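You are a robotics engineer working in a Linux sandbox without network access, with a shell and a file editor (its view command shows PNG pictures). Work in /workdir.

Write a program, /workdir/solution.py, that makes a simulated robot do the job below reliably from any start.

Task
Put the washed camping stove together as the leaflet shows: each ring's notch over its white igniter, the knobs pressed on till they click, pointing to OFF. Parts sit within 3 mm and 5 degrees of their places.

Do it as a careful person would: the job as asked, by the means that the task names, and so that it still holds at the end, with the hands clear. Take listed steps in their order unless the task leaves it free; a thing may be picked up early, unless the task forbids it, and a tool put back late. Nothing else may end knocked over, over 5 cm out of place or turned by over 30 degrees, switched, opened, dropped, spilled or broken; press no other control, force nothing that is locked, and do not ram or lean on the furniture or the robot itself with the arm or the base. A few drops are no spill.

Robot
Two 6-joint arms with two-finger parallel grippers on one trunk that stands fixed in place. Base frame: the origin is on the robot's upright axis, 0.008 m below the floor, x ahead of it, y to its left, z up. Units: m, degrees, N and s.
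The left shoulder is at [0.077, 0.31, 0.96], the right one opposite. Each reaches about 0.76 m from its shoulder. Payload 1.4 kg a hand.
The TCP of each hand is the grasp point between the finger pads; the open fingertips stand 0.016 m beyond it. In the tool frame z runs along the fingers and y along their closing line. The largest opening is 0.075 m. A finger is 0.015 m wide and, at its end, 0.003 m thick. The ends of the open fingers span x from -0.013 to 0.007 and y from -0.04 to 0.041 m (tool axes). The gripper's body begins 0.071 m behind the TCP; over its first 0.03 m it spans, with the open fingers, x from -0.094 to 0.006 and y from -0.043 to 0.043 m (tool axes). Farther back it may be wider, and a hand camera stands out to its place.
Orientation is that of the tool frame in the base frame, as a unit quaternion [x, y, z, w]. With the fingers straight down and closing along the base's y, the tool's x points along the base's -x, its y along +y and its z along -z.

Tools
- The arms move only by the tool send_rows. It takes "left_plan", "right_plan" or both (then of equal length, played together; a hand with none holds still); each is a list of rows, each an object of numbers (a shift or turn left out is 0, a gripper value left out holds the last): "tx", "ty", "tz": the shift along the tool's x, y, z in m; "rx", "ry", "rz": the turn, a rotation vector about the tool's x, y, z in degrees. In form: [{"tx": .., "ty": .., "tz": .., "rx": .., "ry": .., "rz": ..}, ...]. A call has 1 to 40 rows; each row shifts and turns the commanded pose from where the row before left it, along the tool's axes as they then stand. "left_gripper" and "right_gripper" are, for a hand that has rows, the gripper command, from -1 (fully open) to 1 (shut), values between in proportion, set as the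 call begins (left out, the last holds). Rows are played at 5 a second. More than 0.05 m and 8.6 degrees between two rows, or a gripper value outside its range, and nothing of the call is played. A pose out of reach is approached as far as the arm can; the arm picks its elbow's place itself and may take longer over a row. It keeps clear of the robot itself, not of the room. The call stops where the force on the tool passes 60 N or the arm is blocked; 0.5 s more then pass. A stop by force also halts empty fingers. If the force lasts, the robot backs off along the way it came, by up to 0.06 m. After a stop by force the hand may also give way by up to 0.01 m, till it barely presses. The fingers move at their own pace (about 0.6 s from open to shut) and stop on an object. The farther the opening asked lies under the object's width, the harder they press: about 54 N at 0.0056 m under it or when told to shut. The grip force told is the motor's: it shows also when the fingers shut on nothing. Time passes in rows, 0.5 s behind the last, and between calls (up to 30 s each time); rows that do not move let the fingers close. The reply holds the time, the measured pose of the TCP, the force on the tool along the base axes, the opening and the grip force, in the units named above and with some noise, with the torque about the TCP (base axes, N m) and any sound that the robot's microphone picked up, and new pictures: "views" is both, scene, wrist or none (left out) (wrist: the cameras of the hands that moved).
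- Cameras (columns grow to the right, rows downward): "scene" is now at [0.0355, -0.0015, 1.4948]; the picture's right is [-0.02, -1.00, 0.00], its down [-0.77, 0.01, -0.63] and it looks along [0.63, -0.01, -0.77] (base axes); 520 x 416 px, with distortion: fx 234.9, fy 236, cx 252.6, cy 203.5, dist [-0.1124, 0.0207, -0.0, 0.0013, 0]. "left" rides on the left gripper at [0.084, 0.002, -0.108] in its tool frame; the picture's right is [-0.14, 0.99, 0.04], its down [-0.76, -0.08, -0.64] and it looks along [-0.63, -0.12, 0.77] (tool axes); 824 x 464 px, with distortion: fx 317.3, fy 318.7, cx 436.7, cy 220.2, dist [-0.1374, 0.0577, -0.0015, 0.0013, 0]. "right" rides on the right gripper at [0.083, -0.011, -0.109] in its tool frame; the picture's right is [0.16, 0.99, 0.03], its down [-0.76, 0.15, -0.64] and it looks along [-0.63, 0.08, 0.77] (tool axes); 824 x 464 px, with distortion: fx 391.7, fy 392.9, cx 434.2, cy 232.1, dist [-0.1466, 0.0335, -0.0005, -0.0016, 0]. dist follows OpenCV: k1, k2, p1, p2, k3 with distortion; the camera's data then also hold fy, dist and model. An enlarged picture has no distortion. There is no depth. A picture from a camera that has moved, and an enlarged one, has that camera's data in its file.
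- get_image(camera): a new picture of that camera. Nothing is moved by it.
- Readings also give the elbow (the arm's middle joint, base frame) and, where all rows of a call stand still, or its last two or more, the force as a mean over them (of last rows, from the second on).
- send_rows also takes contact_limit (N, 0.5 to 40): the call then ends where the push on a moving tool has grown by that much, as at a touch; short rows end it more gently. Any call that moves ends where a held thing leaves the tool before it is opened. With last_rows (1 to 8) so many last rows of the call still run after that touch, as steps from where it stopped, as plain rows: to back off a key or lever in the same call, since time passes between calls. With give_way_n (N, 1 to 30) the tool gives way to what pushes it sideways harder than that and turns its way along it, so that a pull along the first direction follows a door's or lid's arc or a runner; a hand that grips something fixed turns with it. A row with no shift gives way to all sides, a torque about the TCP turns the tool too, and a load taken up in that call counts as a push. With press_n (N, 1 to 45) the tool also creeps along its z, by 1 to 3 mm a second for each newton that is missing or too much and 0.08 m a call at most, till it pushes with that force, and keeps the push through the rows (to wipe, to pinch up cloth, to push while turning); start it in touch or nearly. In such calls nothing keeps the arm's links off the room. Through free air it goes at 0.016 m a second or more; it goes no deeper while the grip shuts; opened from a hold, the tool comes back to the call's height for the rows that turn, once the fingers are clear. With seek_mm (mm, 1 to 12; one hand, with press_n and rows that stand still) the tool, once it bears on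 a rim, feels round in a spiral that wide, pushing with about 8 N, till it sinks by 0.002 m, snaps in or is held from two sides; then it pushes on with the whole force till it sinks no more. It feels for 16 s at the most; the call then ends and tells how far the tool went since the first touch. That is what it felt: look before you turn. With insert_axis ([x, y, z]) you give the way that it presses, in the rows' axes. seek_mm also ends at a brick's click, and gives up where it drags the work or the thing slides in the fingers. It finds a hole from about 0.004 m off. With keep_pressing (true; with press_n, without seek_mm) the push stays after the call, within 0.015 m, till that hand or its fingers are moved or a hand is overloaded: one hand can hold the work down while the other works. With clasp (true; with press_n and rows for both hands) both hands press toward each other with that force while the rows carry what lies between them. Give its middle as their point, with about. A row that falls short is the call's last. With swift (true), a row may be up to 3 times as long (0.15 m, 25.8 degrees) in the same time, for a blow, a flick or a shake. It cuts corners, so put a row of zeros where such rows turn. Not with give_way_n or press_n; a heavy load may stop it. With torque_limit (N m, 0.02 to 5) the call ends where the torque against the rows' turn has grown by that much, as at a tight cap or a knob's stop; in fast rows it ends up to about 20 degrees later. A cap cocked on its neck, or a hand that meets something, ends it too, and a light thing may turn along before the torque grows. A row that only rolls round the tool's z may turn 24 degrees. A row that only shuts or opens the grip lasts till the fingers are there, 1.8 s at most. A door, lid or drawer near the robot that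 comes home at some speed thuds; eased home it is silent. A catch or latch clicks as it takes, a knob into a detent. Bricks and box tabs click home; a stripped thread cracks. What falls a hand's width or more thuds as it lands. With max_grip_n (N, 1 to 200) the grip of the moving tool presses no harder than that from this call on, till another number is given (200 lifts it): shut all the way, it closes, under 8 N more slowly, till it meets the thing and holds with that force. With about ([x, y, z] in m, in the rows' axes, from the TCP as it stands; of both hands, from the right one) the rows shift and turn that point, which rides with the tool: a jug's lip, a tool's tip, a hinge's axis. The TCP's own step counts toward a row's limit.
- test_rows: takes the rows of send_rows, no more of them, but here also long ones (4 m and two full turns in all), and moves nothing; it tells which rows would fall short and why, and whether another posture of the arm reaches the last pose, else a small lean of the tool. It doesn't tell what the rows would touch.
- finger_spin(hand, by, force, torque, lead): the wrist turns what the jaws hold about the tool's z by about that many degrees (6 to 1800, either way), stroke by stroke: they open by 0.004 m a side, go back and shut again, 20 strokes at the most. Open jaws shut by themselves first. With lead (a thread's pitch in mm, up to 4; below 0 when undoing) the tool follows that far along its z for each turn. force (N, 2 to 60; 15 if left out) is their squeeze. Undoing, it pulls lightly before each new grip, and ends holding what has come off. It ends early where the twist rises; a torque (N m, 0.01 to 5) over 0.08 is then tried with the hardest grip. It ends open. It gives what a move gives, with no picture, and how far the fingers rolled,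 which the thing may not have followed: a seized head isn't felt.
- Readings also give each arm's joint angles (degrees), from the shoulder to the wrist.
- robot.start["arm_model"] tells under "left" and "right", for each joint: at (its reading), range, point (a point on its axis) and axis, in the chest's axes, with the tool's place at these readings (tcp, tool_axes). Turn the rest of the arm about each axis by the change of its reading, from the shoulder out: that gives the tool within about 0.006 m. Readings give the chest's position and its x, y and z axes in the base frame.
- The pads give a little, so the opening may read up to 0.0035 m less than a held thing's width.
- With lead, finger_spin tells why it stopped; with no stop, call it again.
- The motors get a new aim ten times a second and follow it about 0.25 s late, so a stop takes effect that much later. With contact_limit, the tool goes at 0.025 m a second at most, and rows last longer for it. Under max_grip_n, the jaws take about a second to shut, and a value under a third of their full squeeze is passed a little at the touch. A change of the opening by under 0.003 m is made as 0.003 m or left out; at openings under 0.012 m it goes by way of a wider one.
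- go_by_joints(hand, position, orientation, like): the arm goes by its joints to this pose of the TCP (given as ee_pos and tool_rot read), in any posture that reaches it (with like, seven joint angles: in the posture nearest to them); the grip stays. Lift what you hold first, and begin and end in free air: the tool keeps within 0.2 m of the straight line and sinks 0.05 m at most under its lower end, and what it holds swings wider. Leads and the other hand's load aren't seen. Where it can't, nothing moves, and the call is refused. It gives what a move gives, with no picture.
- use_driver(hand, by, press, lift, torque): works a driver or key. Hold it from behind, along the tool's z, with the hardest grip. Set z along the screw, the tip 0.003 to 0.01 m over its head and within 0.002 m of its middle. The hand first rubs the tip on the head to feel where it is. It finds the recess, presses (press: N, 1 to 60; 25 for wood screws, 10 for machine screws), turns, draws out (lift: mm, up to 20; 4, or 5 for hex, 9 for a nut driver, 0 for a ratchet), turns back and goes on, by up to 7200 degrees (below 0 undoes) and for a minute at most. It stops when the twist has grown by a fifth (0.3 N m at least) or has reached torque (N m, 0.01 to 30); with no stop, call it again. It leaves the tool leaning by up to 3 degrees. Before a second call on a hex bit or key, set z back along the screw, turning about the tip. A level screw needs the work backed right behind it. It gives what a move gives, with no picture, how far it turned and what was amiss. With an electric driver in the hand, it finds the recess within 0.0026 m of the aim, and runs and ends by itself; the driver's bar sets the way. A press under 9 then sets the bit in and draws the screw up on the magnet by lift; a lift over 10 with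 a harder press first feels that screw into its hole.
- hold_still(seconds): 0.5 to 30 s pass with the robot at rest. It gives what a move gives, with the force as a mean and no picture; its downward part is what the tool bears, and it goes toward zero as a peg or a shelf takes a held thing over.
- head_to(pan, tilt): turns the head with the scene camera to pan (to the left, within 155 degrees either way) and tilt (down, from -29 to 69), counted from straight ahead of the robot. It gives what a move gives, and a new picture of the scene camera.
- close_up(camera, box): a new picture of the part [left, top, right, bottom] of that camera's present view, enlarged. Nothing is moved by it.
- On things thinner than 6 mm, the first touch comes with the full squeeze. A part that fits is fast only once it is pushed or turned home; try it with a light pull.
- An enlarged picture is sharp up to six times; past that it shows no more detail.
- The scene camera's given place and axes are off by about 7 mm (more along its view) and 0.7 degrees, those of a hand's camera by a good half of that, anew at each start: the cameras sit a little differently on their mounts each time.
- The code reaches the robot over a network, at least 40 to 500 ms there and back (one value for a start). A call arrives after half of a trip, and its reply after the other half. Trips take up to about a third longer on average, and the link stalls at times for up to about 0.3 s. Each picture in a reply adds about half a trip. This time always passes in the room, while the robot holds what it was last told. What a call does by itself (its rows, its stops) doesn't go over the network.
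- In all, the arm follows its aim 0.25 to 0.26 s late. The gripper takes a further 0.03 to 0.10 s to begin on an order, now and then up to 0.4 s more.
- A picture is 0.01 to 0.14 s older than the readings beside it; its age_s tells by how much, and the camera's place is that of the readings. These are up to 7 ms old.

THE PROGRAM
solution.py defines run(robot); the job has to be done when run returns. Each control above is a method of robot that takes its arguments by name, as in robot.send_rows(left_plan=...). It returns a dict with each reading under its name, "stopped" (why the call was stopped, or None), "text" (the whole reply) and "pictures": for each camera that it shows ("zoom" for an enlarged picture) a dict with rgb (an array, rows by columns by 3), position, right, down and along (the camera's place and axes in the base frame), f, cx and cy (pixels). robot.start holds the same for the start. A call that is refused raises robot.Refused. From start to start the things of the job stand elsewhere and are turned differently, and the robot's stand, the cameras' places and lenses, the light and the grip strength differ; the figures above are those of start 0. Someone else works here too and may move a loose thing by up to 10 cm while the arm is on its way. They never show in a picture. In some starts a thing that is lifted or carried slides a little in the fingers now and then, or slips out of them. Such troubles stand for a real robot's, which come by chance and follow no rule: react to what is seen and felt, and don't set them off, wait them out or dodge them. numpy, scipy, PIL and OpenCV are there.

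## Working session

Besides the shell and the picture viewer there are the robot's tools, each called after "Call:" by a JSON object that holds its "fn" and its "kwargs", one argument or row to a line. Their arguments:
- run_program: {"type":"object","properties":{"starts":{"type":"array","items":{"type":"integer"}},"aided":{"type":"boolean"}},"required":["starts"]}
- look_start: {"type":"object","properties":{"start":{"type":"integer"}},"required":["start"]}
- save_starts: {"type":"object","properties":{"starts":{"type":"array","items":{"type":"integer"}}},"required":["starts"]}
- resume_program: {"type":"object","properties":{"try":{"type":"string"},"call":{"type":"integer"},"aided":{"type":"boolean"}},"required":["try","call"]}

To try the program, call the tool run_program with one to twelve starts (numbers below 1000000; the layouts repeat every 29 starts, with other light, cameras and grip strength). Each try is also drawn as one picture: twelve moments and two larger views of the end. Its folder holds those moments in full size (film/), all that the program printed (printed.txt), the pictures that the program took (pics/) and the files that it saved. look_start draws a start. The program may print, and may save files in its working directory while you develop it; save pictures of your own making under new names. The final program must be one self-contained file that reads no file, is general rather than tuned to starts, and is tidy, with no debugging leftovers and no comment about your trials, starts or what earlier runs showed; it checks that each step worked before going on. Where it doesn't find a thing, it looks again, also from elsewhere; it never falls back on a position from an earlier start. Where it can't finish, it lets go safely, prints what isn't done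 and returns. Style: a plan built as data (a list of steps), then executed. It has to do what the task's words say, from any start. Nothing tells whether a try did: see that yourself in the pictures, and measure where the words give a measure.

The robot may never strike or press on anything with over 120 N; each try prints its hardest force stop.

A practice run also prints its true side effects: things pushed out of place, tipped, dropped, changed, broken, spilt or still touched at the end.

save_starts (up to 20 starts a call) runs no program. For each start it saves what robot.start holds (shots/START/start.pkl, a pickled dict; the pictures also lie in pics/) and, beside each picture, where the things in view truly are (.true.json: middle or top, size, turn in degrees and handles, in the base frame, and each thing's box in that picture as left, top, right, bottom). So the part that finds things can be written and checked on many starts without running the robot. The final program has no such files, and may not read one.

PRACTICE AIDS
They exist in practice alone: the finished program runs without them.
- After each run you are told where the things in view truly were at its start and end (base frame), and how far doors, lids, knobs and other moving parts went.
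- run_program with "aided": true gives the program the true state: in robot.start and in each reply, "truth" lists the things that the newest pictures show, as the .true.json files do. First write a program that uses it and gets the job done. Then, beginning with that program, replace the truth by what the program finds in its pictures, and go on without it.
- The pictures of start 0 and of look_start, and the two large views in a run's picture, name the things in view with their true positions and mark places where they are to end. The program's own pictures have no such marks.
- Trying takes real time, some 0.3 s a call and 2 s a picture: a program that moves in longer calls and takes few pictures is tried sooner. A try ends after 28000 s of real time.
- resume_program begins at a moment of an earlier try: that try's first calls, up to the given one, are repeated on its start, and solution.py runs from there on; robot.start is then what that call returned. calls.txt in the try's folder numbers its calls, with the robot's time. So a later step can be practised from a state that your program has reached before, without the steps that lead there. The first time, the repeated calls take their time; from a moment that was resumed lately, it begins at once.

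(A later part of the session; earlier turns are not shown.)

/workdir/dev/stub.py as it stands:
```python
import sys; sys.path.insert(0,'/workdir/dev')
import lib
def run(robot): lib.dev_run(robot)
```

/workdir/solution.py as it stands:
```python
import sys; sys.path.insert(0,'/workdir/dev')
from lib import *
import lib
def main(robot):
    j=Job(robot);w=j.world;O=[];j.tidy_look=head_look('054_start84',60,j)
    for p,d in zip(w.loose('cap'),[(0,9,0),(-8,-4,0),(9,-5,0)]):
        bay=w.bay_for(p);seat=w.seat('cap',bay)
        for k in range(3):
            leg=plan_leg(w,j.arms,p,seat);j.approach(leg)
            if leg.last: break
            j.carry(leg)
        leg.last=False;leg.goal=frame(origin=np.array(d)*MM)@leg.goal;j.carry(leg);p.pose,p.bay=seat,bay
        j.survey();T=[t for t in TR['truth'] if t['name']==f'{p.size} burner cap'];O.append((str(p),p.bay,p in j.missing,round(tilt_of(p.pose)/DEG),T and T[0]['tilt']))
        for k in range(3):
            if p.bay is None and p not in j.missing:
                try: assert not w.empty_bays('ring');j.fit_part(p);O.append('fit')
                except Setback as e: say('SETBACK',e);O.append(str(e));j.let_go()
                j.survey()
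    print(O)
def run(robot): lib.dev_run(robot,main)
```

```bash
cd /workdir && cat src/g_planning.py
```

```text
# ---------------------------------------------------------------- planning

LEANS = np.array([-10, 0, 10, 15, 20, 27, 34, 40, 45, 50, 55, 60, 65]) * DEG
STOP_COST = 4            # of putting a part down on its way, against the awkwardness of a grip
SWING_ROOM = 26          # millimetres between the open fingers and a bar that lies askew to them
DROOP_ROOM = 70 * MM     # kept under a heavy part that may swivel down in the fingers
HOVER = 30 * MM          # a held part waits this far over the place where it is to stand
WAIST = {"ring": 18, "cap": 7, "knob": 5}    # the height at which a round part is widest
# The tilts in degrees at which a round part can come to rest, and the greatest from which it falls upright.
LYING = {"ring": (0, 48, 90, 180), "cap": (0, 180), "knob": (0, 88, 130, 180)}
TOPPLING = {"ring": 20, "cap": 80, "knob": 48}


@dataclass
class Grip:
    pose: np.ndarray         # of the tool, in the part's frame
    lean: float
    lever: float             # from the part's axis to the pads
    width: float
    opening: float
    cost: float


def pinch(point, heading, lean):
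    """The tool pose whose fingertips reach down to a point and close on the upright line through it."""
    lowest = np.array([6.8 if lean >= 0 else -5.0, 0, 15.7]) * MM
    behind = 6 * MM * (np.cos(2 * lean) if lean >= 0 else -np.cos(3 * lean))
    return upright(point, heading) @ tool_pose((-behind, 0, 0), 0, lean) @ frame(origin=-lowest)


def grips_for(part, mm):
    """Every way to pinch an upright part, up to its symmetry."""
    around = np.arange(24) * 15
    # headings, distance short of the part's axis, height of the fingertips, width, cost
    styles = {"ring": [(around[abs(wrapped(around, 180)) >= 30], 0, RING_SPIGOT + 3, 2 * part.radius, 0)],
              "cap": [([0], 0, 2, 2 * part.radius, 0), ([0], 0, CAP_SPIGOT + 0.3, 2 * part.radius, 8)],
              "knob": [([90, 270], 0, 14, 12, 0), (around, 0, 2.5, 2 * part.radius, 1.5)],
              "support": [([0], short, 33, 7.5, (short - 31) / 12) for short in (31, 37, 43, 50, POST)]}
    grips = []
    for (headings, short, height, width, cost), lean in itertools.product(styles[part.kind], LEANS):
        pose = pinch((-short * mm, 0, height * mm), 0, lean)
        cost += ((lean - 10 * DEG) / (30 * DEG)) ** 2
        plays = ((12, 0), (5, 2)) + ((SWING_ROOM, 0.3),) * (short == POST)
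        grips += [Grip(turned, lean, short * mm, width * mm, width * mm + play * MM, cost + extra)
                  for turned in upright((0, 0, 0), np.multiply(headings, DEG)) @ pose for play, extra in plays]
    return grips


@functools.lru_cache(maxsize=None)
def hand_balls(opening):
    """Middles and radii of balls that stand for the fingers, the gripper's body and the camera."""
    sections, half, balls = np.array(FINGER_SECTIONS), opening / MM / 2, []
    for z in (15.7, 7, -2, -11, -19, -27, -35, -44, -53, -66):
        _, back, front, inner, outer = (np.interp(z, sections[:, 0], column) for column in sections.T)
        balls += [(x, side * (half + y), z, (15.7 - z) / 25)
                  for x, y in ((back, outer), (front, inner), (front, outer)) for side in (1, -1)]
    balls += [(-88, side * (half + 14), -53, 12) for side in (1, -1)]
    balls += [(x, y, z, 16) for x in (-84, -4) for y in (-33, 0, 33) for z in (-72, -100)]
    balls += [(40, 0, -125, 18)] + [(x, y, z, 15) for x, z in ((77, -114), (91, -130)) for y in (-15, 15)]
    balls = np.array(balls) * MM
    return balls[:, :3], balls[:, 3]


def hand_gaps(world, poses, opening, moving=None):
    middles, radii = hand_balls(round(opening, 3))
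    return (world.gaps(apply(poses, middles), moving) - radii).min(-1)


def grip_costs(world, arm, part, grips, places):
    """For the part at each place and each grip, how awkward that is for the arm; inf if it can't be done."""
    poses = places[..., None, :, :] @ np.array([grip.pose for grip in grips])
    openings = np.array([grip.opening for grip in grips])
    costs = np.full(poses.shape[:-2], np.inf)
    hopeful = Posture(arm.side, poses).leeway > 0
    for opening in set(openings):
        chosen = hopeful & (openings == opening)
        if chosen.any():
            tools, places_of = np.unique(poses[chosen].round(6), axis=0, return_inverse=True)
            leeway = np.minimum(arm.leeway(tools), arm.leeway(raised(tools, HOVER)))
            gap, gap_above = (hand_gaps(world, raised(tools, lift), opening, part) for lift in (0, 10 * MM))
            awkward = 2 * np.exp(-abs(leeway) / (10 * DEG)) + 7 * np.exp(-abs(gap_above) / (3 * MM))
            costs[chosen] = np.where((leeway > 0) & (gap > 0), awkward, np.inf)[places_of.ravel()]
    return costs + [grip.cost for grip in grips]


def swung_places(world, part):
    """(cost, place) of a pan support that closing fingers would swing round one of its posts."""
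    post, options = frame(origin=(-POST * world.mm, 0, 0)), []
    for quarter, swing in itertools.product(range(4), (-35, -25, -15, -8, 8, 15, 25, 35)):
        place = part.pose @ upright((0, 0, 0), quarter * np.pi / 2) @ post @ upright((0, 0, 0), swing * DEG) @ inv(post)
        if world.gaps(apply(place, level(part.outline, 5) * world.mm), part).min() > 0:
            options.append((6 + abs(swing) / 10, place))
    return options


def overhang(world, points):
    """How far each point lies outside the ground that the things show to be table."""
    things = np.vstack([world.extent] + [world.body(part) for part in world.parts if not part.is_tumbled])
    sides = ConvexHull(things[:, :2]).equations
    return (points[..., :2] @ sides[:, :2].T + sides[:, 2]).max(-1)


def free_spots(world, part):
    """Level spots amid the other things or on the stove with room for the part, the handiest first."""
    spots = apply(world.stove, grid(0.6, 0.02, np.eye(3)[:2]))
    reach = norm(part.outline, axis=1).max() * world.mm
    spots = spots[overhang(world, spots) < -reach]
    spots[:, 2] = world.floor(spots)
    inside = grid(reach, 9 * MM, np.eye(2))
    disc = level(np.r_[circle(reach + 12 * MM, 24), inside[norm(inside, axis=1) < reach + 6 * MM]], 3 * MM)
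    is_level = (world.floor(spots[:, None] + level(circle(reach), 0)) == spots[:, 2:]).all(1)
    spots = spots[is_level & (world.gaps(spots[:, None] + disc, part).min(1) > 0)]
    room = (world.gaps(spots[:, None] + level(circle(1.6 * reach + 0.02, 24), 3 * MM), part) > 0).mean(1)
    chosen = []
    for spot in spots[np.argsort(norm(spots - [0.35, 0, world.table], axis=1) - room)]:
        if len(chosen) < 20 and all(norm(spot - other) > 0.06 for other in chosen):
            chosen.append(spot)
    return chosen


def resting_places(world, part):
    """Poses in which the part can be put down and taken anew: on free spots, or a short hop away."""
    yaws = np.arange(0, 360 / SYMMETRY[part.kind], 30) * DEG
    hops = frame(origin=level(np.r_[circle(0.02, 8), circle(0.045, 12)], 0)) @ part.pose
    feet = apply(hops, level(np.r_[part.outline, part.outline / 2], 10) * world.mm)
    is_clear = (world.gaps(feet, part) > 5 * MM) & (overhang(world, feet) < 0.01)
    is_on_table = part.pose[2, 3] < world.table + 0.01 and tilt_of(part.pose) < 3 * DEG
    return np.concatenate([upright(spot, yaws) for spot in free_spots(world, part)] + [hops[is_clear.all(1) & is_on_table]])


@dataclass
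class Leg:
    """One carry: the arm takes the part, seen as at `source`, by this grip and stands it at `goal`."""
    part: Part
    arm: object
    grip: Grip
    source: np.ndarray
    goal: np.ndarray
    last: bool


def carrying_leg(world, arms, part, seat, shunned):
    """The first carry on the easiest way to the seat, with stops to change hands or grips where needed.

    With shunned points, the way begins with a stop that is clear of them.
    """
    grips, count = grips_for(part, world.mm), SYMMETRY[part.kind]
    alike = upright((0, 0, 0), np.arange(count) * 2 * np.pi / count)

    def costs_at(places, amid):
        return np.concatenate([grip_costs(amid, arm, part, grips, places) for arm in arms], -1)

    options = [(0, part.pose @ turn) for turn in alike] + (swung_places(world, part) if part.kind == "support" else [])
    extra, sources = map(np.array, zip(*options))
    facts = [(grip.lean, grip.lever, grip.width, grip.opening) for grip in grips]
    leans, levers, widths, openings = np.array(facts * len(arms)).T
    variety = np.random.default_rng(part.tries).random(len(leans)) * np.clip(part.tries - 1, 0, 3)
    taking = costs_at(sources, world) + extra[:, None] + variety
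    taking[np.ix_(extra > 0, openings < SWING_ROOM * MM)] = np.inf
    goals, roomy = (seat @ alike)[None], replace(world, margin=World.margin)
    standing = costs_at(goals, roomy) + np.clip(leans / (8 * DEG) - 5.5, 0, None) ** 2    # a flat hand sees little
    if part.kind == "knob":    # it is pressed on by its bar, best in a stiff posture
        tools = seat @ np.array([grip.pose for grip in grips])
        gives = np.concatenate([Posture(arm.side, tools).give(-40 * UP) for arm in arms])
        standing += np.where(widths > part.radius * world.mm, np.inf, 5 * (gives / MOST_GIVE) ** 6)
    if part.kind == "support":    # it is heavy, and droops when it is held far from its middle
        standing += 3 * np.clip(levers / (5 * world.mm) - 7.2, 0, None) ** 2
    if shunned is not None or (taking.min(0) + standing[0].min(0)).min() > STOP_COST + 2:
        goals = np.r_[goals, resting_places(roomy, part)[:, None] @ alike]
        standing = np.concatenate([standing] + [costs_at(some, roomy) for some in np.array_split(goals[1:], 20)])
    easiest = standing.min(1)
    between = np.array([(row + easiest).min(1) for row in easiest]) + STOP_COST
    onward = np.r_[0, np.full(len(goals) - 1, np.inf)]
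    for _ in range(3):
        onward = np.minimum(onward, (between + onward).min(1))
    if shunned is not None:
        apart = norm(goals[:, :1, :2, 3] - shunned[:, :2], axis=2).min(1)
        onward[0] = onward[apart < 1.4 * part.radius * world.mm + 0.01] = np.inf
    effort = 2 * WEIGHT[part.kind] * norm(goals[:, 0, :3, 3] - part.pose[:3, 3], axis=1) * (onward > 0)
    totals = taking.min(0) + easiest + (effort + onward)[:, None]
    stop, choice = np.unravel_index(totals.argmin(), totals.shape)
    if np.isinf(totals[stop, choice]):
        return None
    return Leg(part, arms[choice // len(grips)], grips[choice % len(grips)], sources[taking[:, choice].argmin()],
               goals[stop][standing[stop][:, choice].argmin()], stop == 0)


def resting_on(world, part, poses, height):
    """The poses, raised or lowered till the part just touches a level plane."""
    return raised(poses, height - apply(poses, part.hull * world.mm)[..., 2].min(-1))


def righting_leg(world, arms, part):
    """A carry that swings a tumbled part round the closing line, as far toward upright as a hand can."""
    def lying(waist, bearing, tilt):
        return upright(waist, bearing) @ frame(rotation((0, tilt, 0))) @ raised(np.eye(4), -WAIST[part.kind] * world.mm)

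    waist, tilt = apply(part.pose, UP * WAIST[part.kind] * world.mm), tilt_of(part.pose)
    width, around = 2 * part.radius * world.mm, np.arange(0, 360, 15) * DEG
    styles = itertools.product((0, np.pi), np.r_[-36, -31, -26:65:9] * DEG, ((7, 0), (3, 3), (0.5, 8)), ((12, 0), (5, 2)))
    grips = [Grip(inv(lying(0, 0, tilt)) @ pinch(-depth * MM * UP, heading, lean), lean, 0, width, width + play * MM,
                  shallow + tight) for heading, lean, (depth, shallow), (play, tight) in styles]
    sources = lying(waist, np.arctan2(part.pose[1, 2], part.pose[0, 2]) + around, tilt)
    askew = norm(sources[:, :3, 2] - part.pose[:3, 2], axis=1)    # the closing pads put a little of that right
    roomy, goals, remaining = replace(world, margin=World.margin), [], []
    for rank, spot in enumerate(free_spots(roomy, part)):
        for end in np.r_[np.linspace(0, TOPPLING[part.kind], 6), LYING[part.kind][1:]]:
            topple = part.radius * world.mm * np.sin(end * DEG) ** 2 * (end <= TOPPLING[part.kind])
            goals += list(resting_on(world, part, upright(spot, around[::2]) @ lying((topple, 0, 0), 0, end * DEG), spot[2]))
            remaining += [end / 6 + 3 * STOP_COST * (end > TOPPLING[part.kind]) + rank / 5] * len(around[::2])
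    legs = [(np.inf, None)]
    for arm in arms:
        taking = grip_costs(world, arm, part, grips, sources) + (20 * askew + 100 * (askew > 0.4))[:, None]
        for grip, costs in zip(grips, taking.T):
            if costs.min() < np.inf:
                totals = grip_costs(roomy, arm, part, [grip], np.array(goals))[:, 0] + remaining + costs.min()
                legs.append((totals.min(), Leg(part, arm, grip, sources[costs.argmin()], goals[totals.argmin()], False)))
    return min(legs, key=lambda pair: pair[0])[1]


def next_leg(world, arms, part, seat, shunned=None):
    """The next carry for the sake of a part: what lies over it goes first, and it is stood up before it travels."""
    if above := world.lying_over(part):
        return next_leg(world, arms, above[-1], world.seat(above[-1].kind, world.bay_for(above[-1])), world.body(part))
    return righting_leg(world, arms, part) if part.is_tumbled else carrying_leg(world, arms, part, seat, shunned)


def clearing_leg(world, arms, part, seat):
    """A carry that takes another loose part out of the way of the hand that is to fetch this one."""
    fixed = [other for other in world.parts if other.bay is not None or other is part]
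    wish = next_leg(replace(world, parts=fixed), arms, part, seat)
    for other in world.parts:
        if wish and other not in fixed:
            tool, opening = wish.source @ wish.grip.pose, wish.grip.opening
            if hand_gaps(replace(world, parts=[other]), tool, opening) < 0:
                shunned = apply(tool, hand_balls(opening)[0])
                return next_leg(world, arms, other, world.seat(other.kind, world.bay_for(other)), shunned)
    return None


def plan_leg(world, arms, part, seat):
    """What to carry next; only where all else fails may the hand brush past things."""
    for margin in World.margin - np.arange(4) * 3 * MM:
        errand = replace(world, margin=margin), arms, part, seat
        if leg := next_leg(*errand) or clearing_leg(*errand):
            trace("margin", margin)  #DEV
            return leg
    return None


def sweep(side, start, goal):
    """Closely spaced tool poses that swing round the shoulder from one pose to another."""
    ends, shoulder = np.array([start, goal]), SHOULDER * [1, side, 0]
    swings = Posture(side, ends).angles[:, 0]
    local = inv(upright(shoulder, swings)) @ ends
    headings = np.arctan2(-local[:, 0, 1], local[:, 1, 1])
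    leans = inv(upright(local[:, :3, 3], headings)) @ local
    values = np.c_[swings, headings, local[:, :3, 3], [np.zeros(6), offset(*leans)]]
    turn = abs(np.diff(swings + headings)[0]) + norm(values[1, 5:])
    values = np.linspace(*values, 2 + int(max(norm(goal[:3, 3] - start[:3, 3]) / 0.025, turn / (7 * DEG))))
    return upright(shoulder, values[:, 0]) @ upright(values[:, 2:5], values[:, 1]) @ nudged(leans[0], values[:, 5:])


def within_reach(side, poses, bend=JOINT_LIMITS[0, 2] + 5 * DEG):
    """Each pose, drawn toward the shoulder till the arm gets there with its elbow bent so far."""
    inward = unit((SHOULDER * [1, side, 0] - poses[..., :3, 3]) * [1, 1, 0])
    drawn_in = frame(origin=np.multiply.outer(np.arange(18) * 0.008, inward)) @ poses
    postures = Posture(side, drawn_in)
    leeway = np.minimum(postures.leeway, postures.angles[..., 2] - bend).clip(max=0)
    return np.take_along_axis(drawn_in, leeway.argmax(0)[None, ..., None, None], 0)[0]


def vantage(side, tool):
    """A pose over a grip from which the camera looks down on the part; a flat hand is tipped up for it."""
    excess = max(np.pi - tilt_of(tool) - 34 * DEG, 0)
    return within_reach(side, raised(tool, HOVER + 0.15 * excess) @ frame(rotation((0, excess, 0))), 56 * DEG)


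def clear_path(world, arm, goal, opening):
    """A way for the hand and what it holds, no higher than the things below it call for."""
    path, lifts = sweep(arm.side, arm.pose, goal), np.arange(25) * 0.01
    poses = within_reach(arm.side, raised(path, lifts[:, None]))
    gaps, room, growth = hand_gaps(world, poses, opening, arm.load), 0.05, 0.12
    if arm.load:
        body = np.r_[arm.load.hull, level(arm.load.outline / 2, 0)] * world.mm
        gaps = np.minimum(gaps, world.gaps(apply(poses @ arm.hold, body), arm.load).min(-1))
        room, growth = 0.025 + max(0.008 * WEIGHT[arm.load.kind], DROOP_ROOM * arm.may_droop), 0.4
    steps = np.arange(len(path)) * growth * room
    wanted = np.minimum(np.minimum(gaps[0, 0] + steps, gaps[0, -1] + steps[::-1]), room)
    needed = lifts[np.minimum(gaps, wanted).argmax(0)]
    tops = maximum_filter1d(np.where(needed > 0, path[:, 2, 3] + needed, 0), 3)
    tops = np.minimum(np.maximum.accumulate(tops), np.maximum.accumulate(tops[::-1])[::-1])
    chosen = np.clip(np.round((tops - path[:, 2, 3]) / lifts[1]), 0, len(lifts) - 1).astype(int)
    up, down = poses[:chosen[0], 0], poses[:chosen[-1], -1]
    return np.r_[up[2::2], poses[chosen, np.arange(len(path))], down[2::2][::-1], [goal]]


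def way_out(world, part):
    """The level shift, if any, that frees a part from under the stove or the edge of a neighbour."""
    ways = level(np.vstack([circle(length * MM, 12) for length in range(0, 45, 8)]), 0)
    gaps = world.gaps(apply(part.pose, level(part.outline, 20) * world.mm) + ways[:, None], part).min(1)
    is_hemmed_in = gaps[0] < 6 * MM and part.pose[2, 3] < world.table + 0.01
    return ways[np.argmax(np.minimum(gaps, 9 * MM) - norm(ways, axis=1) / 10)] * is_hemmed_in


def viewpoints(world, arm, count=6):
    """Tool poses, well apart in every joint, from which the hand's camera sees the stove."""
    poses = []
    for x, lean, swing, span in itertools.product((-170, -85, 0, 85, 170), (5, 20, 35), (-45, 0, 45), (0.22, 0.28, 0.34)):
        target = world.on_stove(x, -30, 0)[:3, 3]
        heading = np.arctan2(*(target - SHOULDER * [1, arm.side, 1])[1::-1])
        pose = tool_pose((0, 0, 0), heading + swing * DEG, lean * DEG)
        poses.append(frame(pose[:3, :3], target - apply(pose @ arm.mount, span * unit(np.array([0, -0.25, 1])))))
    poses = np.array(poses)
    poses = poses[(Posture(arm.side, poses).leeway > 8 * DEG) & (poses[:, 2, 3] > world.stove[2, 3] + 0.09)]
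    angles, chosen = Posture(arm.side, poses).angles * [3, 2, 1, 1, 1, 0.5], [poses[:, 2, 3].argmax()]
    while len(chosen) < count:
        chosen.append(norm(angles[:, None] - angles[chosen], axis=2).min(1).argmax())
    return poses[chosen]


def lookouts(world, arm):
    """Tool poses from which the hand's camera overlooks its side of the table, and behind things."""
    shoulder = upright(SHOULDER * [1, arm.side, 0], arm.side * np.array([25, -5, -35]) * DEG)
    return [swing @ tool_pose((out, 0, world.table + 0.26), 0, lean * DEG)
            for swing in shoulder for out, lean in ((0.27, 8), (0.44, 24))]
```

```bash
cd /workdir && sed -n 1,270p src/j_job.py
```

```text
# ---------------------------------------------------------------- the job

HEAD_AIMS = ((5, 56), (25, 52), (-20, 52), (0, 42), (0, 66))
USUAL_HEIGHT = 0.795     # of a stove's top on a table; only the first guess at its distance
ENTRY = {"ring": RING_SPIGOT, "cap": CAP_SPIGOT, "support": WELL_DEPTH, "knob": SPINDLE_TOP - COLLAR_TOP}
CAUGHT = {"ring": 4, "cap": 3.6, "support": 1.7, "knob": 3.4}    # a part that stops higher over its seat is on a rim
EASY_REACH = 0.675       # from a shoulder's axis to a burner
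MOST_DRAWN = 0.040       # the stove stays this near to where it stood
KNOB_FORCES = (8, 14, 20, 25, 30, 34, 38, 42, 46)
CLICKS = {"snap", "click"}


class Job:
    def __init__(self, robot):
        self.head = Head(robot)
        self.arms = [Arm(robot, name) for name in SIDES]
        self.aims = list(HEAD_AIMS)
        self.world = self.stove_home = self.taken_at = self.tidy_look = None
        self.calibrated = self.surveyed = self.upset = False
        self.missing = [Part(kind, size) for kind in ("ring", "cap") for size in RING_RADIUS]
        self.missing += [Part(kind) for kind in ("support", "knob") for _ in BAYS]

    # ---- moving about

    def park(self, busy=None):
        for arm in self.arms:
            if arm is not busy and distance(arm.reading, arm.rest) > 0.05:
                goal = arm.calibration.true_pose(arm.rest)
                if self.world:
                    self.travel(arm, goal)
                else:
                    arm.follow(sweep(arm.side, arm.pose, goal))

    def travel(self, arm, goal, opening=None):
        self.surveyed = False
        arm.follow(clear_path(self.world, arm, goal, opening or arm.width), opening)

    # ---- getting to know the place

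    def find_stove(self):
        self.park()
        for aim in HEAD_AIMS:
            look = self.head.look(aim, USUAL_HEIGHT - STOVE_HEIGHT * MM)
            self.world = find_stove(look, USUAL_HEIGHT)
            if self.world:
                camera = look.whole.pose
                levelled = nudged(camera, np.r_[0, 0, 0, np.cross(self.world.stove[:3, 2], UP)])
                self.head.tilt_error, self.head.eye = inv(look.whole.told) @ levelled, look.whole.eye
                self.world.stove = levelled @ inv(camera) @ self.world.stove
                self.aims.sort(key=lambda other: other != aim)
                return
        raise Setback("the stove is not in sight")

    def sight_stove(self, arm, view):
        """Where the stove shows in a hand camera's picture, searched as widely as the arm may be off."""
        world, centre = self.world, arm.pose[:3, 3]
        screens = [arm.fingers(), *world.screens()]

        def fit_from(start, reaches):
            return fit([view], world.shape(), world.stove, [0.02] * 3 + [0.1] * 3, np.array(reaches) * MM,
                       screens, frame(origin=centre), start)

        if view.eye[2] < world.stove[2, 3] + 35 * MM:
            return None
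        best = fit_from(None, [4, 2, 1, 1])
        searches = [(turns(2 * DEG, 2 * DEG, centre), shifts(16 * MM, 4 * MM, np.eye(3)))]
        if not self.calibrated:
            searches.append((turns(7.5 * DEG, 2.5 * DEG, centre), shifts(18 * MM, 3 * MM)))
        for swings, moves in searches:
            if best.share < 0.75:
                matches = match(view, world.shape(), swings @ world.stove, moves, 2 * MM, screens)
                fits = [fit_from(pose, [7, 5, 4, 3, 2, 2, 1, 1]) for _, pose in matches[:12]]
                best = max([best] + [other for other in fits if other.count > 55], key=lambda result: result.share)
        trace("stove", arm, best, offset(arm.pose, world.stove @ inv(best.pose) @ arm.pose), [view], screens)  #DEV
        return best if best.share > 0.7 and best.count > 40 else None

    def calibrate(self):
        """Look at the stove with each hand from several sides, to learn the arms' errors and the stove's size."""
        world, sightings = self.world, []
        for arm in self.arms:
            mounted, count = False, 0
            self.park(arm)
            for pose in viewpoints(world, arm):
                self.travel(arm, pose, WIDEST)
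                mounted = mounted or arm.find_fingers()
                result = mounted and self.sight_stove(arm, arm.picture())
                if result:
                    tool, noise = inv(result.pose) @ arm.pose, 2 * result.doubt
                    sightings.append((arm, arm.bent, tool @ arm.mount, noise))
                    arm.calibration.learn(arm.bent, world.stove @ tool, noise)
                    count += 1
            if count < 3:
                raise Setback(f"the {arm.name} hand's camera does not make out the stove")
        stove, scale, eye = world.stove, world.scale, self.head.eye

        def misfit(factor):
            world.stove, world.scale = frame(stove[:3, :3], eye + (stove[:3, 3] - eye) * factor), scale * factor
            total = 0
            for arm in self.arms:
                arm.calibration = Calibration(arm.side)
            for arm, reading, camera, noise in sightings:
                arm.calibration.fade(reading)
                seen = world.stove @ frame(camera[:3, :3], camera[:3, 3] * factor) @ inv(arm.mount)
                total += np.log(20 + arm.calibration.learn(reading, seen, noise))
            return total

        misfit(min(np.arange(0.93, 1.07, 0.001), key=misfit))
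        self.calibrated, self.stove_home = True, world.stove
        trace("scale", self)  #DEV

    def is_there(self, look, part):
        """Whether the head sees a part where it was last known; if so, its pose is brought up to date."""
        world, point = self.world, part.pose[:3, 3]
        result = examine(world, look.best_view(point), part, part.pose, 3 * MM)
        if result.quality < 0.75 or part.kind == "ring":
            result = examine(world, look.detail(point, 1.7 * part.radius * world.mm), part, part.pose, 4 * MM)
        trace("still", str(part), result, offset(part.pose, result.pose))  #DEV
        if part.bay is None:
            part.pose = result.pose
            return result.quality > CONVINCING
        # A fitted part is half hidden by the others, so it takes clear evidence to doubt it.
        if result.quality > 0.75 and norm(offset(part.pose, result.pose)[:3]) > 3 * MM:
            return world.is_seated(replace(part, pose=result.pose), part.bay)
        return result.quality > 0.35 or result.count < 12 and result.share > 0.3

    def lose(self, part):
        if part not in self.missing:
            self.world.parts.remove(part)
            self.missing.append(part)
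            part.bay = None

    def recover(self, find, kinds=OUTLINES):
        """Take back into the world those missing parts for which `find` gives a pose, the plainest kinds first."""
        for part in [part for kind in kinds for part in self.missing if part.kind == kind]:
            if (pose := find(part)) is not None:
                part.pose = pose
                self.missing.remove(part)
                self.world.parts.append(part)

    def survey(self):
        """Look over the table with the hands out of the way, and find anew whatever is not where it was."""
        world = self.world
        self.park()
        look = self.head.look(self.aims[0], world.table)
        if not follow_stove(look, world):
            self.aims.append(self.aims.pop(0))
            raise Setback("the stove is not in sight")
        for kinds in (("support", "cap", "knob"), ("ring",)):    # a cap may turn out to hide a ring
            for part in [part for kind in kinds for part in world.parts if part.kind == kind]:
                is_hidden = part.kind == "ring" and any(other.kind == "cap" for other in world.lying_over(part))
                if tilt_of(part.pose) > 25 * DEG or not (is_hidden or self.is_there(look, part)):
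                    self.lose(part)
            self.recover(functools.partial(find_standing, look, world), kinds)
        if self.tidy_look is None:
            self.take_stock(look)
        self.recover(functools.partial(find_fallen, look, self.tidy_look, world))
        if not self.missing and not any(part.is_tumbled for part in world.parts):
            self.tidy_look = look
        self.surveyed = True
        trace("survey", self)  #DEV

    def take_stock(self, look):
        """Before anything is moved, look round for the parts that a look has missed, and note where things stand."""
        world = self.world
        for aim in self.aims[1:]:
            if self.missing:
                self.recover(functools.partial(find_standing, self.head.look(aim, world.table), world))
        corners = apply(world.stove, level(rectangle(-1, 1, -1, 1) * STOVE_HALF, 0) * world.mm)
        self.tidy_look, world.extent = look, np.vstack([corners, *map(world.body, world.parts)])

    def has_next_part(self):
        """Whether a loose part is known of the kind that is to be fitted next."""
        return next((bool(self.world.loose(kind)) for kind in KINDS if self.world.empty_bays(kind)), True)

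    def search(self):
        """Look for missing parts from elsewhere: with the head turned, then with each hand."""
        def finders():
            for aim in self.aims[1:]:
                yield functools.partial(find_standing, self.head.look(aim, self.world.table), self.world)
            for aim in self.aims[1:]:
                look = self.head.look(aim, self.world.table)
                yield functools.partial(find_fallen, look, self.tidy_look, self.world, doubt=0.2)
            for arm in self.arms:
                self.park(arm)
                for pose in lookouts(self.world, arm):
                    self.travel(arm, pose, WIDEST)
                    yield functools.partial(find_standing, self.look(arm), self.world, screens=[arm.fingers()])

        for find in finders():
            self.recover(find)
            if self.has_next_part():
                self.surveyed = True
                return
        raise Setback("not in sight: " + ", ".join(map(str, self.missing)))

    # ---- looking with a hand

    def look(self, arm):
        """A look from the hand; where it shows the stove, it also tells where the hand is."""
        look = Look(arm)
        result = self.sight_stove(arm, look.whole)
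        if result:
            arm.calibration.learn(arm.bent, self.world.stove @ inv(result.pose) @ arm.pose, 2 * result.doubt)
            look.whole.pose = arm.pose @ arm.mount
        return look

    def close_view(self, look, part, border=10 * MM):
        reach = 1.5 * part.radius * self.world.mm + border
        return look.whole if part.is_tumbled else look.detail(self.world.middle(part), reach)

    def spot(self, arm, part, least=0.55, tilt=0.0):
        """Measure with the hand's camera where a part rests; if on another thing, it is nearer the head than it seemed."""
        look, ray = self.look(arm), unit(self.head.eye - self.world.middle(part))
        for nearer in (0, 0.015, 0.03, 0.045)[:1 if part.is_tumbled else 4]:
            guess = frame(origin=nearer * ray) @ part.pose
            view, fingers = self.close_view(look, replace(part, pose=guess)), [arm.fingers()]
            result = examine(self.world, view, part, guess, 10 * MM, rise=4 * MM, tilt=tilt + DEG / 2, screens=fingers)
            trace("spot", self, arm, part, result, [view])  #DEV
            if result.quality > (CONVINCING if nearer else least):
                return result
        raise Setback(f"the {part} is not where it was")

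    def check_hold(self, arm, lead=0.25):
        """Make sure that the part is still in the fingers, and measure how it lies there."""
        part = arm.load
        if arm.width < 2.5 * MM:
            raise Setback(f"the {part} has slipped out of the fingers")
        part.pose = arm.pose @ arm.hold
        view = self.close_view(self.look(arm), part, border=0)
        part.pose = arm.pose @ arm.hold
        result = examine_held(self.world, view, part, arm.fingers(), lead)
        trace("hold", self, arm, part, result, [view])  #DEV
        if result.quality > 0.45:
            part.pose, arm.hold = result.pose, inv(arm.pose) @ result.pose

    def check_ring(self, arm, bay):
        """A ring that has been turned by what was set over it counts as loose again."""
        ring = self.world.fitted("ring", bay)
        turn = turn_under_cap(self.world, self.close_view(self.look(arm), ring), ring, arm.fingers())
        trace("turn", str(ring), turn / DEG)  #DEV
        if abs(turn) > 4.3 * DEG and ring.tries < 6:
            ring.pose, ring.bay = spun(self.world.seat("ring", bay), turn / DEG), None

    # ---- carrying

    def close_on(self, arm, width, thing, slack=0.0):
        arm.set_fingers(0)
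        trace("width", arm.width, width)  #DEV
        if not -4 * MM - slack < arm.width - width < 1.5 * MM + slack:
            raise Setback(f"the fingers have not closed squarely on the {thing}")

    def approach(self, leg):
        """Go over a leg's part and bring its source up to date; tells whether the part still lies as the leg needs it."""
        world, part, arm = self.world, leg.part, leg.arm
        tilt = 3 * DEG * (tilt_of(part.pose) > 2 * DEG)

        def seen_at(pose):
            before, middle, part.pose = part.pose, world.middle(part), pose
            leg.source = upright(world.middle(part), yaw_of(pose @ inv(before))) @ frame(origin=-middle) @ leg.source
            return tilt_of(pose @ inv(before)) < 20 * DEG

        self.park(arm)
        self.travel(arm, vantage(arm.side, leg.source @ leg.grip.pose), leg.grip.opening)
        if not seen_at(self.spot(arm, part, tilt=tilt).pose):
            return False
        self.travel(arm, raised(leg.source @ leg.grip.pose, 24 * MM))
        closer = self.spot(arm, part, least=0.2, tilt=tilt)
        return closer.share < 0.8 or seen_at(closer.pose)

    def grasp(self, leg):
```

```bash
cd /workdir && sed -n 270,520p src/j_job.py
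```

```text
    def grasp(self, leg):
        part, arm, grip = leg.part, leg.arm, leg.grip
        tool, askew = leg.source @ grip.pose, norm((leg.source - part.pose)[:3, 2])
        arm.settle(raised(tool, 18 * MM), 1.5 * MM)
        short = arm.lower(tool, 10 * MM)
        if short > (6 if part.is_tumbled else 3) * MM:
            raise Setback(f"the fingers don't get down to the {part}")
        arm.settle(raised(tool, max(short - 2 * MM, 0)), 1.5 * MM)
        part.bay = None
        self.close_on(arm, grip.width, part, slack=grip.width * max(askew - 0.4, 0) / 2)
        hold = inv(arm.pose) @ leg.source
        hold[1, 3] = 0
        arm.load, arm.hold, arm.weight, arm.sounds = part, hold, WEIGHT[part.kind], []
        self.taken_at = None

    def lift(self, arm):
        """Raise what has just been grasped; tells whether it came up."""
        if (way := way_out(self.world, arm.load)).any():
            arm.drag(way)
        freed = arm.pose
        self.taken_at = freed @ arm.hold, freed
        for count, height in enumerate([HOVER / 5] + [HOVER] * 5):
            if count > 2 and (arm.pose - freed)[2, 3] > HOVER / 2:
                break
            arm.follow([raised(freed, height)], pace=0.01)
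            arm.weigh(height / HOVER)
        self.check_hold(arm)
        trace("rose", (arm.pose - freed)[2, 3])  #DEV
        return (arm.pose - freed)[2, 3] > HOVER / 4

    def can_stand(self, arm, goal):
        """Whether the hand can bring its load to a pose, the way that it now lies in the fingers."""
        tool = goal @ inv(arm.hold)
        return arm.leeway(tool) > -2 * DEG and hand_gaps(self.world, tool, arm.width + 5 * MM, arm.load) > -3 * MM

    def tool_over(self, arm, seat, height):
        if not self.can_stand(arm, seat):
            raise Setback(f"the {arm.load} has slid too far in the fingers")
        return raised(seat, height) @ inv(arm.hold)

    def line_up(self, arm, seat, height):
        """Bring the load over its seat, as the hand's camera sees both."""
        for _ in range(3):
            arm.settle(self.tool_over(arm, seat, height), 1 * MM)
            before = arm.pose @ arm.hold
            self.check_hold(arm)
            if distance(before, arm.load.pose) < 2 * MM:
                break
        if distance(arm.calibration.measured_at, arm.bent) > 0.06:
            raise Setback(f"the {arm.name} hand's camera does not make out the stove")
        arm.settle(self.tool_over(arm, seat, height), 0.8 * MM)

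    def insert(self, arm, part, seat):
        entry = ENTRY[part.kind] * self.world.mm
        for height in [HOVER + DROOP_ROOM] * arm.may_droop + [HOVER + 10 * MM * (part.kind == "support")]:
            self.travel(arm, self.tool_over(arm, seat, height))
            arm.weigh(0.5)
            self.check_hold(arm)
        for _ in range(3):
            self.line_up(arm, seat, entry + 5 * MM)
            if arm.lower(seat @ inv(arm.hold), 3 * MM) > CAUGHT[part.kind] * MM:
                arm.rub(seat @ inv(arm.hold))
                trace("seek", offset(seat, arm.pose @ arm.hold))  #DEV
                arm.lower(seat @ inv(arm.hold), 3 * MM)
            self.check_hold(arm)
            foot = apply(inv(seat) @ part.pose, level(part.outline, 0) * self.world.mm)
            trace("foot", foot[:, 2].max(), offset(seat, part.pose))  #DEV
            if foot[:, 2].max() < (CAUGHT[part.kind] + 1.8) * MM:
                return
            arm.follow([arm.pose, raised(seat, HOVER) @ inv(arm.hold)], pace=0.01)
            self.check_hold(arm, lead=0.06)
        raise Setback(f"the {part} does not go into its place")

    def click(self, arm):
        """Press the knob in the fingers down, harder and harder till it is heard to snap on, or withstands a pull."""
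        with contextlib.suppress(Setback):    # the very push that does it may be cut short
            for force in KNOB_FORCES:
                arm.press(force)
                trace("press", force, arm.force, arm.sounds)  #DEV
                if CLICKS & set(arm.sounds):
                    break
            arm.press(force / 3)
        if not CLICKS & set(arm.sounds) and arm.rise(HOVER):
            raise Setback("the knob does not click")

    def release(self, arm, opening):
        arm.press(0)
        arm.set_fingers(opening)
        arm.load = None
        arm.rise(HOVER)

    def put_down(self, arm, place, tool):
        """Stand the load on a level place, which itself rights one that has swivelled beyond the hand's reach."""
        tool = place @ inv(arm.hold) if self.can_stand(arm, place) else tool
        self.travel(arm, raised(tool, HOVER))
        arm.weigh(0.5)
        self.look(arm)
        arm.lower(raised(tool, -1 * MM), 8 * MM)

    def carry(self, leg):
        """Take a part to the end of a leg and leave it there; a knob must have clicked on its spindle."""
        part, arm, goal = leg.part, leg.arm, leg.goal
        is_pressed = leg.last and part.kind == "knob"
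        self.grasp(leg)
        if not self.lift(arm):
            if not is_pressed or distance(part.pose, goal) > 0.02:
                raise Setback(f"the {part} does not come up")
        elif leg.last:
            self.insert(arm, part, goal)
        else:
            self.put_down(arm, goal, goal @ leg.grip.pose)
        if is_pressed:
            self.click(arm)
        self.release(arm, leg.grip.opening)
        part.pose = goal

    def fit_part(self, part):
        world, bay = self.world, self.world.bay_for(part)
        part.tries += 1
        for _ in range(8):
            leg = plan_leg(world, self.arms, part, world.seat(part.kind, bay))
            if leg is None:
                break
            trace("leg", str(leg.part), bay, leg)  #DEV
            may_topple = leg.part.is_tumbled
            if not self.approach(leg):
                continue
            self.carry(leg)
            if may_topple:
                return self.lose(leg.part)
            self.travel(leg.arm, vantage(leg.arm.side, leg.goal @ leg.grip.pose))
            leg.part.pose = self.spot(leg.arm, leg.part, tilt=3 * DEG).pose
            if leg.last:  #DEV
                trace("seated", str(part), offset(leg.goal, part.pose), world.is_seated(part, bay))  #DEV
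            if leg.last and world.is_seated(part, bay):
                part.bay, part.pose = bay, leg.goal
                return self.check_ring(leg.arm, bay) if part.kind in ("cap", "support") else None
            part.tries += leg.last
        raise Setback(f"the {part} can't be brought to its place")

    def fit_next(self, kind):
        def rank(part):
            """What has fallen over or onto something goes first, as it may be in the way; else the least tried."""
            is_astray = tilt_of(part.pose) > 5 * DEG or part.pose[2, 3] > self.world.table + 0.01
            return part.tries - 4 * is_astray, part.pose[0, 3]

        self.fit_part(min(self.world.loose(kind), key=rank))

    def let_go(self):
        """Put whatever is still in a hand back where it was taken, failing that straight down; lift the hands clear."""
        taken_at, self.taken_at = self.taken_at, None
        for arm in self.arms:
            if arm.load:
                self.lose(arm.load)
                has_risen = arm.rise(HOVER)
                if arm.width > 3 * MM and has_risen and taken_at:
                    self.put_down(arm, *taken_at)
                elif arm.width > 3 * MM:
                    arm.lower(raised(arm.pose, self.world.table - (arm.pose @ arm.hold)[2, 3]), 12 * MM)
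            if distance(arm.reading, arm.rest) > 0.05:
                self.release(arm, min(arm.width + 8 * MM, WIDEST))
        self.upset = self.surveyed = False

    # ---- bringing the burners within reach

    def overreach(self):
        """The bay whose burner is farthest from its nearer arm, that arm, and the way to draw the stove."""
        ways = np.array([[(SHOULDER * [1, arm.side, 0] - self.world.seat("ring", bay)[:3, 3]) * [1, 1, 0]
                          for arm in self.arms] for bay in range(len(BAYS))])
        bay = norm(ways, axis=2).min(1).argmax()
        nearer = norm(ways[bay], axis=1).argmin()
        allowed = MOST_DRAWN - norm(offset(self.stove_home, self.world.stove)[:3])
        length = min(norm(ways[bay, nearer]) - EASY_REACH, allowed)
        return bay, self.arms[nearer], unit(ways[bay, nearer]) * max(length, 0)

    def is_in_reach(self):
        return norm(self.overreach()[2]) < 8 * MM or not self.world.empty_bays("support")

    def draw_stove(self):
        """Slide the stove a little nearer by one of its bare spindles."""
        bay, arm, way = self.overreach()
        spindle = self.world.on_stove(BAYS[bay], SPINDLE_Y, COLLAR_TOP + 2.5)[:3, 3]
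        tools = np.array([pinch(spindle, np.arctan2(-way[1], -way[0]), lean) for lean in LEANS])
        tool = tools[np.argmax(arm.leeway(raised(tools, HOVER)) > 3 * DEG)]
        self.park(arm)
        self.travel(arm, raised(tool, HOVER), 22 * MM)
        self.look(arm)
        arm.settle(raised(tool, 16 * MM), 1.5 * MM)
        arm.lower(tool, 8 * MM)
        self.close_on(arm, SPINDLE_WIDTH * self.world.mm + 4 * MM, "spindle or its collar", slack=3 * MM)
        arm.drag(way + 14 * MM * unit(way))
        arm.drag(-12 * MM * unit(way))    # back off any part that it has pushed along, to leave room for the fingers
        self.release(arm, 22 * MM)


# ---------------------------------------------------------------- the plan

@dataclass(frozen=True)
class Step:
    name: str
    act: object
    is_done: object
    tries: int
    optional: bool = False


def fitting(name, kind):
    return Step(name, lambda job: job.fit_next(kind), lambda job: not job.world.empty_bays(kind), 16)


PREPARATION = [
    Step("let go after a setback", Job.let_go, lambda job: not job.upset, 80),
    Step("find the stove", Job.find_stove, lambda job: job.world is not None, 3),
    Step("learn the arms' errors", Job.calibrate, lambda job: job.calibrated, 3),
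    Step("look over the table with the hands clear", Job.survey, lambda job: job.surveyed, 80),
    Step("look for missing parts from elsewhere", Job.search, Job.has_next_part, 5),
    Step("bring the burners within reach", Job.draw_stove, Job.is_in_reach, 3, optional=True),
]
ASSEMBLY = [
    fitting("seat the rings with their notches over the igniters", "ring"),
    fitting("put the caps on the rings", "cap"),
    fitting("set the pan supports into the wells", "support"),
    fitting("press the knobs on, pointing to OFF", "knob"),
]
PLAN = PREPARATION + ASSEMBLY


def attempt(step, job):
    try:
        step.act(job)
    except (Setback, job.head.robot.Refused) as setback:
        trace("SETBACK", setback)  #DEV
        print(f"{step.name}: {setback}")
        job.upset = True


def run(robot):
    """Always take the first step of the plan that is not done; after any move, that is a new look."""
    job, taken = Job(robot), []

    def is_due(step):
        return not step.is_done(job) and not (step.optional and taken.count(step) >= step.tries)

    while step := next(filter(is_due, PLAN), None):
        if taken.count(step) >= step.tries:
            print("Not done:", "; ".join(step.name for step in ASSEMBLY if not (job.world and step.is_done(job))))
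            return
        taken.append(step)
        attempt(step, job)
    print("The stove is put together.")
```

```bash
cd /workdir && cp dev/stub.py solution.py && cat dev/harness.py | head -120; ls dev; cat dev/resume.txt 2>/dev/null
```

```text
# exec'd after the sources: tracing, recording, replay
import traceback
TR=dict(out=None,truth={},n=0,job=None,moves=[],states={},looks=[],dir='.',pics=True,W=None)
def fmt(v):
    if isinstance(v,Fit): return f'[sh {v.share:.2f} q {v.quality:.2f} n {v.count}]'
    if isinstance(v,np.ndarray) and v.shape==(6,): return '('+' '.join(f'{x:.1f}' for x in show(v))+')'
    if isinstance(v,(float,np.floating)): return f'{v:.4g}'
    if isinstance(v,Arm): return v.name[0].upper()
    if isinstance(v,Leg): return f'{v.arm.name} lean {np.arccos(-v.grip.pose[2,2])/DEG:.0f} w {v.grip.width*1e3:.1f} open {v.grip.opening*1e3:.0f} head {np.arctan2(-v.grip.pose[0,1],v.grip.pose[1,1])/DEG:.0f} from {v.source[:2,3]} to {v.goal[:2,3]} last {v.last}'
    return str(v)
def say(*a): print(TR['n'],*map(fmt,a),file=TR['out'],flush=True)
def vs_truth(w,part,pose):
    if TR['W'] is None: return ''
    P=TR['W']@inv(w.stove)@pose;c=apply(P,[0,0,HEIGHT[part.kind]/2*w.mm])
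    T=[t for t in TR['truth'] if t['name'].split()[-1]==part.kind]
    if not T: return ''
    t=min(T,key=lambda t:norm(t['centre']-c))
    return f"truth-est {((t['centre']-c)*1e3).round(1)} yaw {wrapped(t['yaw']-yaw_of(P)/DEG,360/SYMMETRY[part.kind]) if part.kind!='cap' else 0:.1f} tilt {t['tilt']}/{tilt_of(P)/DEG:.1f}"
def snap(tag,view,items,screens):
    if TR['pics']: cv2.imwrite(f"{TR['dir']}/o{TR['n']:03d}_{tag}.jpg",overlay(view,items,screens=screens)[...,::-1])
def bare(k):
    o=Look.__new__(Look);o.whole,*o.tiles=[copy.copy(v) for v in k.views]
    for v in o.views: v.cache={}
    return o
def keep_state(tag=''):
    j=TR['job'];strip=lambda o:{k:(v if k!='tidy_look' else bare(v) if v and tag=='SETBACK' else None) for k,v in o.__dict__.items() if k not in('robot','views','details','arms','head')}
    TR['states'][TR['n']]=pickle.dumps((strip(j),strip(j.head),[strip(a) for a in j.arms],TR['W'],TR.get('s')))
def resumed_job(robot,at=None):
    d,n=at or open('/workdir/dev/resume.txt').read().split();S=pickle.load(open(glob.glob(f'/workdir/runs/{d}')[0]+'/states.pkl','rb'))
    a,b,c,TR['W'],TR['s']=pickle.loads(S[int(n)])
    def mk(C,d,**k): o=C.__new__(C);o.__dict__.update(d,**k);return o
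    TR['job']=mk(Job,a,head=mk(Head,b,robot=robot,views=[],details=[]),arms=[mk(Arm,x,robot=robot) for x in c]);return TR['job']
def trace(tag,*a):
    if tag in('leg','survey','SETBACK','scale'): keep_state(tag)
    if tag=='send':
        arm,n,opt,r=a;TR['moves'].append((TR['n'],arm.name,arm.command,arm.reading,str(arm.load),arm.force,list(opt)))
        snd=[l for l in r['text'].splitlines() if 'sound' in l.lower() or 'hear' in l.lower()]
        say('  .',arm,n,'lag',offset(arm.reading,arm.command),'F',arm.force.round(0),'w',arm.width,opt or '',r['stopped'] or '',snd or '')
    elif tag=='stove':
        say(tag,*a[:3])
        if a[1].share<.8 or TR.get('all'): snap(tag,a[3][0],[(TR['job'].world.shape(),a[1].pose)],a[4])
    elif tag=='scale':
        say(tag,a[0].world.scale,TR.get('s'))
    elif tag=='survey':
        w=a[0].world
        for p in w.parts: say('  :',str(p),p.pose[:3,3],p.bay,vs_truth(w,p,p.pose))
        say('missing',[str(p) for p in a[0].missing])
    elif tag in('spot','hold'):
        job,arm,part,r,views=a;w=job.world
        say(tag,str(part),r,'moved',offset(part.pose if tag=='spot' else arm.pose@arm.hold,r.pose),vs_truth(w,part,r.pose))
        snap(tag,views[-1],[(w.shape(part),r.pose)],[arm.fingers()])
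        TR['looks'].append(dict(n=TR['n'],tag=tag,kind=part.kind,size=part.size,view={k:v for k,v in views[-1].__dict__.items() if k not in('rgb','cache')},pose=r.pose,guess=part.pose,truth=TR['truth'],W=TR['W'],stove=w.stove,scale=w.scale,sizes=w.sizes,tool=arm.pose,width=arm.width,parts=[(p.kind,p.size,p.pose,p.bay) for p in w.parts if p is not part]))
    else: say(tag,*a)
def heed(o):
    if o.get('truth'):
        TR['truth']=o['truth'];W,s=true_stove(o['truth'])
        if W is not None and TR['W'] is None: TR['W'],TR['s']=W,s
class Rec:
    def __init__(s,r): s.r=r;s.start=r.start;s.Refused=r.Refused;s.log=[('start',{},r.start)];heed(r.start)
    def __getattr__(s,n):
        def g(**k):
            TR['n']+=1;o=getattr(s.r,n)(**k);heed(o)
            s.log.append((n,k,{**o,'pictures':{c:{a:b for a,b in p.items() if a!='rgb'} for c,p in o.get('pictures',{}).items()}}));return o
        return g
def pic_files(d,log):
    fs=sorted(glob.glob(d+'/pics/*.png'),key=lambda f:int(os.path.basename(f).split('_')[0]));fs=[f for f in fs if not os.path.basename(f).startswith('000_')]
    idx=[i for i,l in enumerate(log) if i and l[2].get('pictures')]
    fs=fs[-len(idx):]
    return dict(zip(idx,fs))
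class Replay:
    class Refused(Exception): pass
    def __init__(s,d,stop=10**9):
        s.d=d;s.log=pickle.load(open(d+'/log.pkl','rb'));s.start=s.log[0][2];s.stop=stop;heed(s.start)
        s.files=pic_files(d,s.log)
    def __getattr__(s,n):
        def g(**k):
            i=TR['n']+1;L=s.log
            if i>=min(len(L),s.stop): raise KeyboardInterrupt(f'replay ends at {i} {n}')
            sc=lambda j:0<j<len(L) and L[j][0]=='close_up' and L[j][1]['camera']=='scene'
            if n=='close_up' and k['camera']=='scene':
                lo=hi=i if sc(i) else i-1
                while sc(lo-1): lo-=1
                while sc(hi+1): hi+=1
                i=min(range(lo,hi+1),key=lambda j:norm(np.subtract(L[j][1]['box'],k['box'])));TR['n']=max(TR['n'],i)
            else:
                while sc(i): i+=1
                if n=='send_rows' and L[i][0]!=n: i-=1
                while n!='send_rows' and L[i][0]=='send_rows': i+=1
                if L[i][0]!=n: raise KeyboardInterrupt(f'replay ends at {i} {n}')
                TR['n']=i
            o=s.log[i][2];heed(o)
            return {**o,'pictures':{c:{**p,'rgb':np.array(PIL.Image.open(s.files[i]).convert('RGB'))} for c,p in o['pictures'].items()}}
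        return g
_init=Job.__init__
def _keep(s,r):
    if r.start['time_s']>0:
        s.__dict__=resumed_job(r).__dict__;s.upset=any(a.load for a in s.arms)
        if not hasattr(s,'tidy_look'): d,n=open('/workdir/dev/resume.txt').read().split();s.tidy_look=head_look(d,int(n),s)
    else: _init(s,r)
    TR['job']=s
Job.__init__=_keep
def dev_run(robot,main=None):
    r=Rec(robot);TR['out']=open('trace.txt','w');t=time.process_time()
    try: (main or run)(r)
    except Exception: e=traceback.format_exc();say(e);print(e[-300:])
    pickle.dump(r.log,open('log.pkl','wb'));pickle.dump(TR['moves'],open('moves.pkl','wb'));pickle.dump(TR['looks'],open('looks.pkl','wb'));pickle.dump(TR['states'],open('states.pkl','wb'));print('cpu',round(time.process_time()-t))

def looks(pattern,want=lambda l:True):
    for d in sorted(glob.glob(f'/workdir/runs/{pattern}*')):
        if not os.path.exists(d+'/looks.pkl'): continue
        F=pic_files(d,pickle.load(open(d+'/log.pkl','rb')))
        for l in pickle.load(open(d+'/looks.pkl','rb')):
            if want(l):
                v=View.__new__(View);v.__dict__=dict(l['view'],rgb=np.array(PIL.Image.open(F[l['n']]).convert('RGB')),cache={});l['view']=v;l['run']=os.path.basename(d)
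                l['world']=World(l['stove'],l['scale'],l['sizes'],[Part(*p) for p in l['parts']]);l['part']=Part(l['kind'],l['size'],l['guess']);l['fingers']=(finger_shape(round(l['width'],3)),l['tool'])
                yield l

def state(run,n=None):
    S=pickle.load(open(glob.glob(f'/workdir/runs/{run}')[0]+'/states.pkl','rb'));n=sorted(S)[1] if n is None else n
    return resumed_job(None,(run,n))
__pycache__
b1.py
base.py
bl.py
build.py
c1.py
c2.py
c3.py
c4.py
c5.py
caps.pkl
d1.py
d2.py
d3.py
d4.py
drops.pkl
e.py
ed.py
ef.py
ev.sh
f1.py
f2.py
f3.py
f4.py
f5.py
f6.py
f7.py
f8.py
fallback_034.py
fx.py
g1.py
g2.py
g3.py
h1.py
h2.py
harness.py
inj.py
inj2.py
kin0.py
lay.py
layouts.pkl
lib.py
lk.py
m1.py
m2.py
m3.py
m4.py
m5.py
m6.py
mk.py
models.py
mont.py
mv.py
ns.py
overview.py
p1.py
p2.py
p3.py
p4.py
p5.py
pp.sh
q1.py
q2.py
q3.py
q4.py
r15.sh
resume.txt
rp.py
s1.py
s2.py
s5.py
sg.sh
src_035
src_042
src_052
stub.py
t1.py
t10.py
t11.py
t12.py
t13.py
t14.py
t15.py
t16.py
t17.py
t2.py
t3.py
t4.py
t5.py
t6.py
t7.py
t8.py
t9.py
tr.sh
tt.py
tx.py
why.py
x1.py
x2.py
x3.py
x4.py
054_start84 372
```

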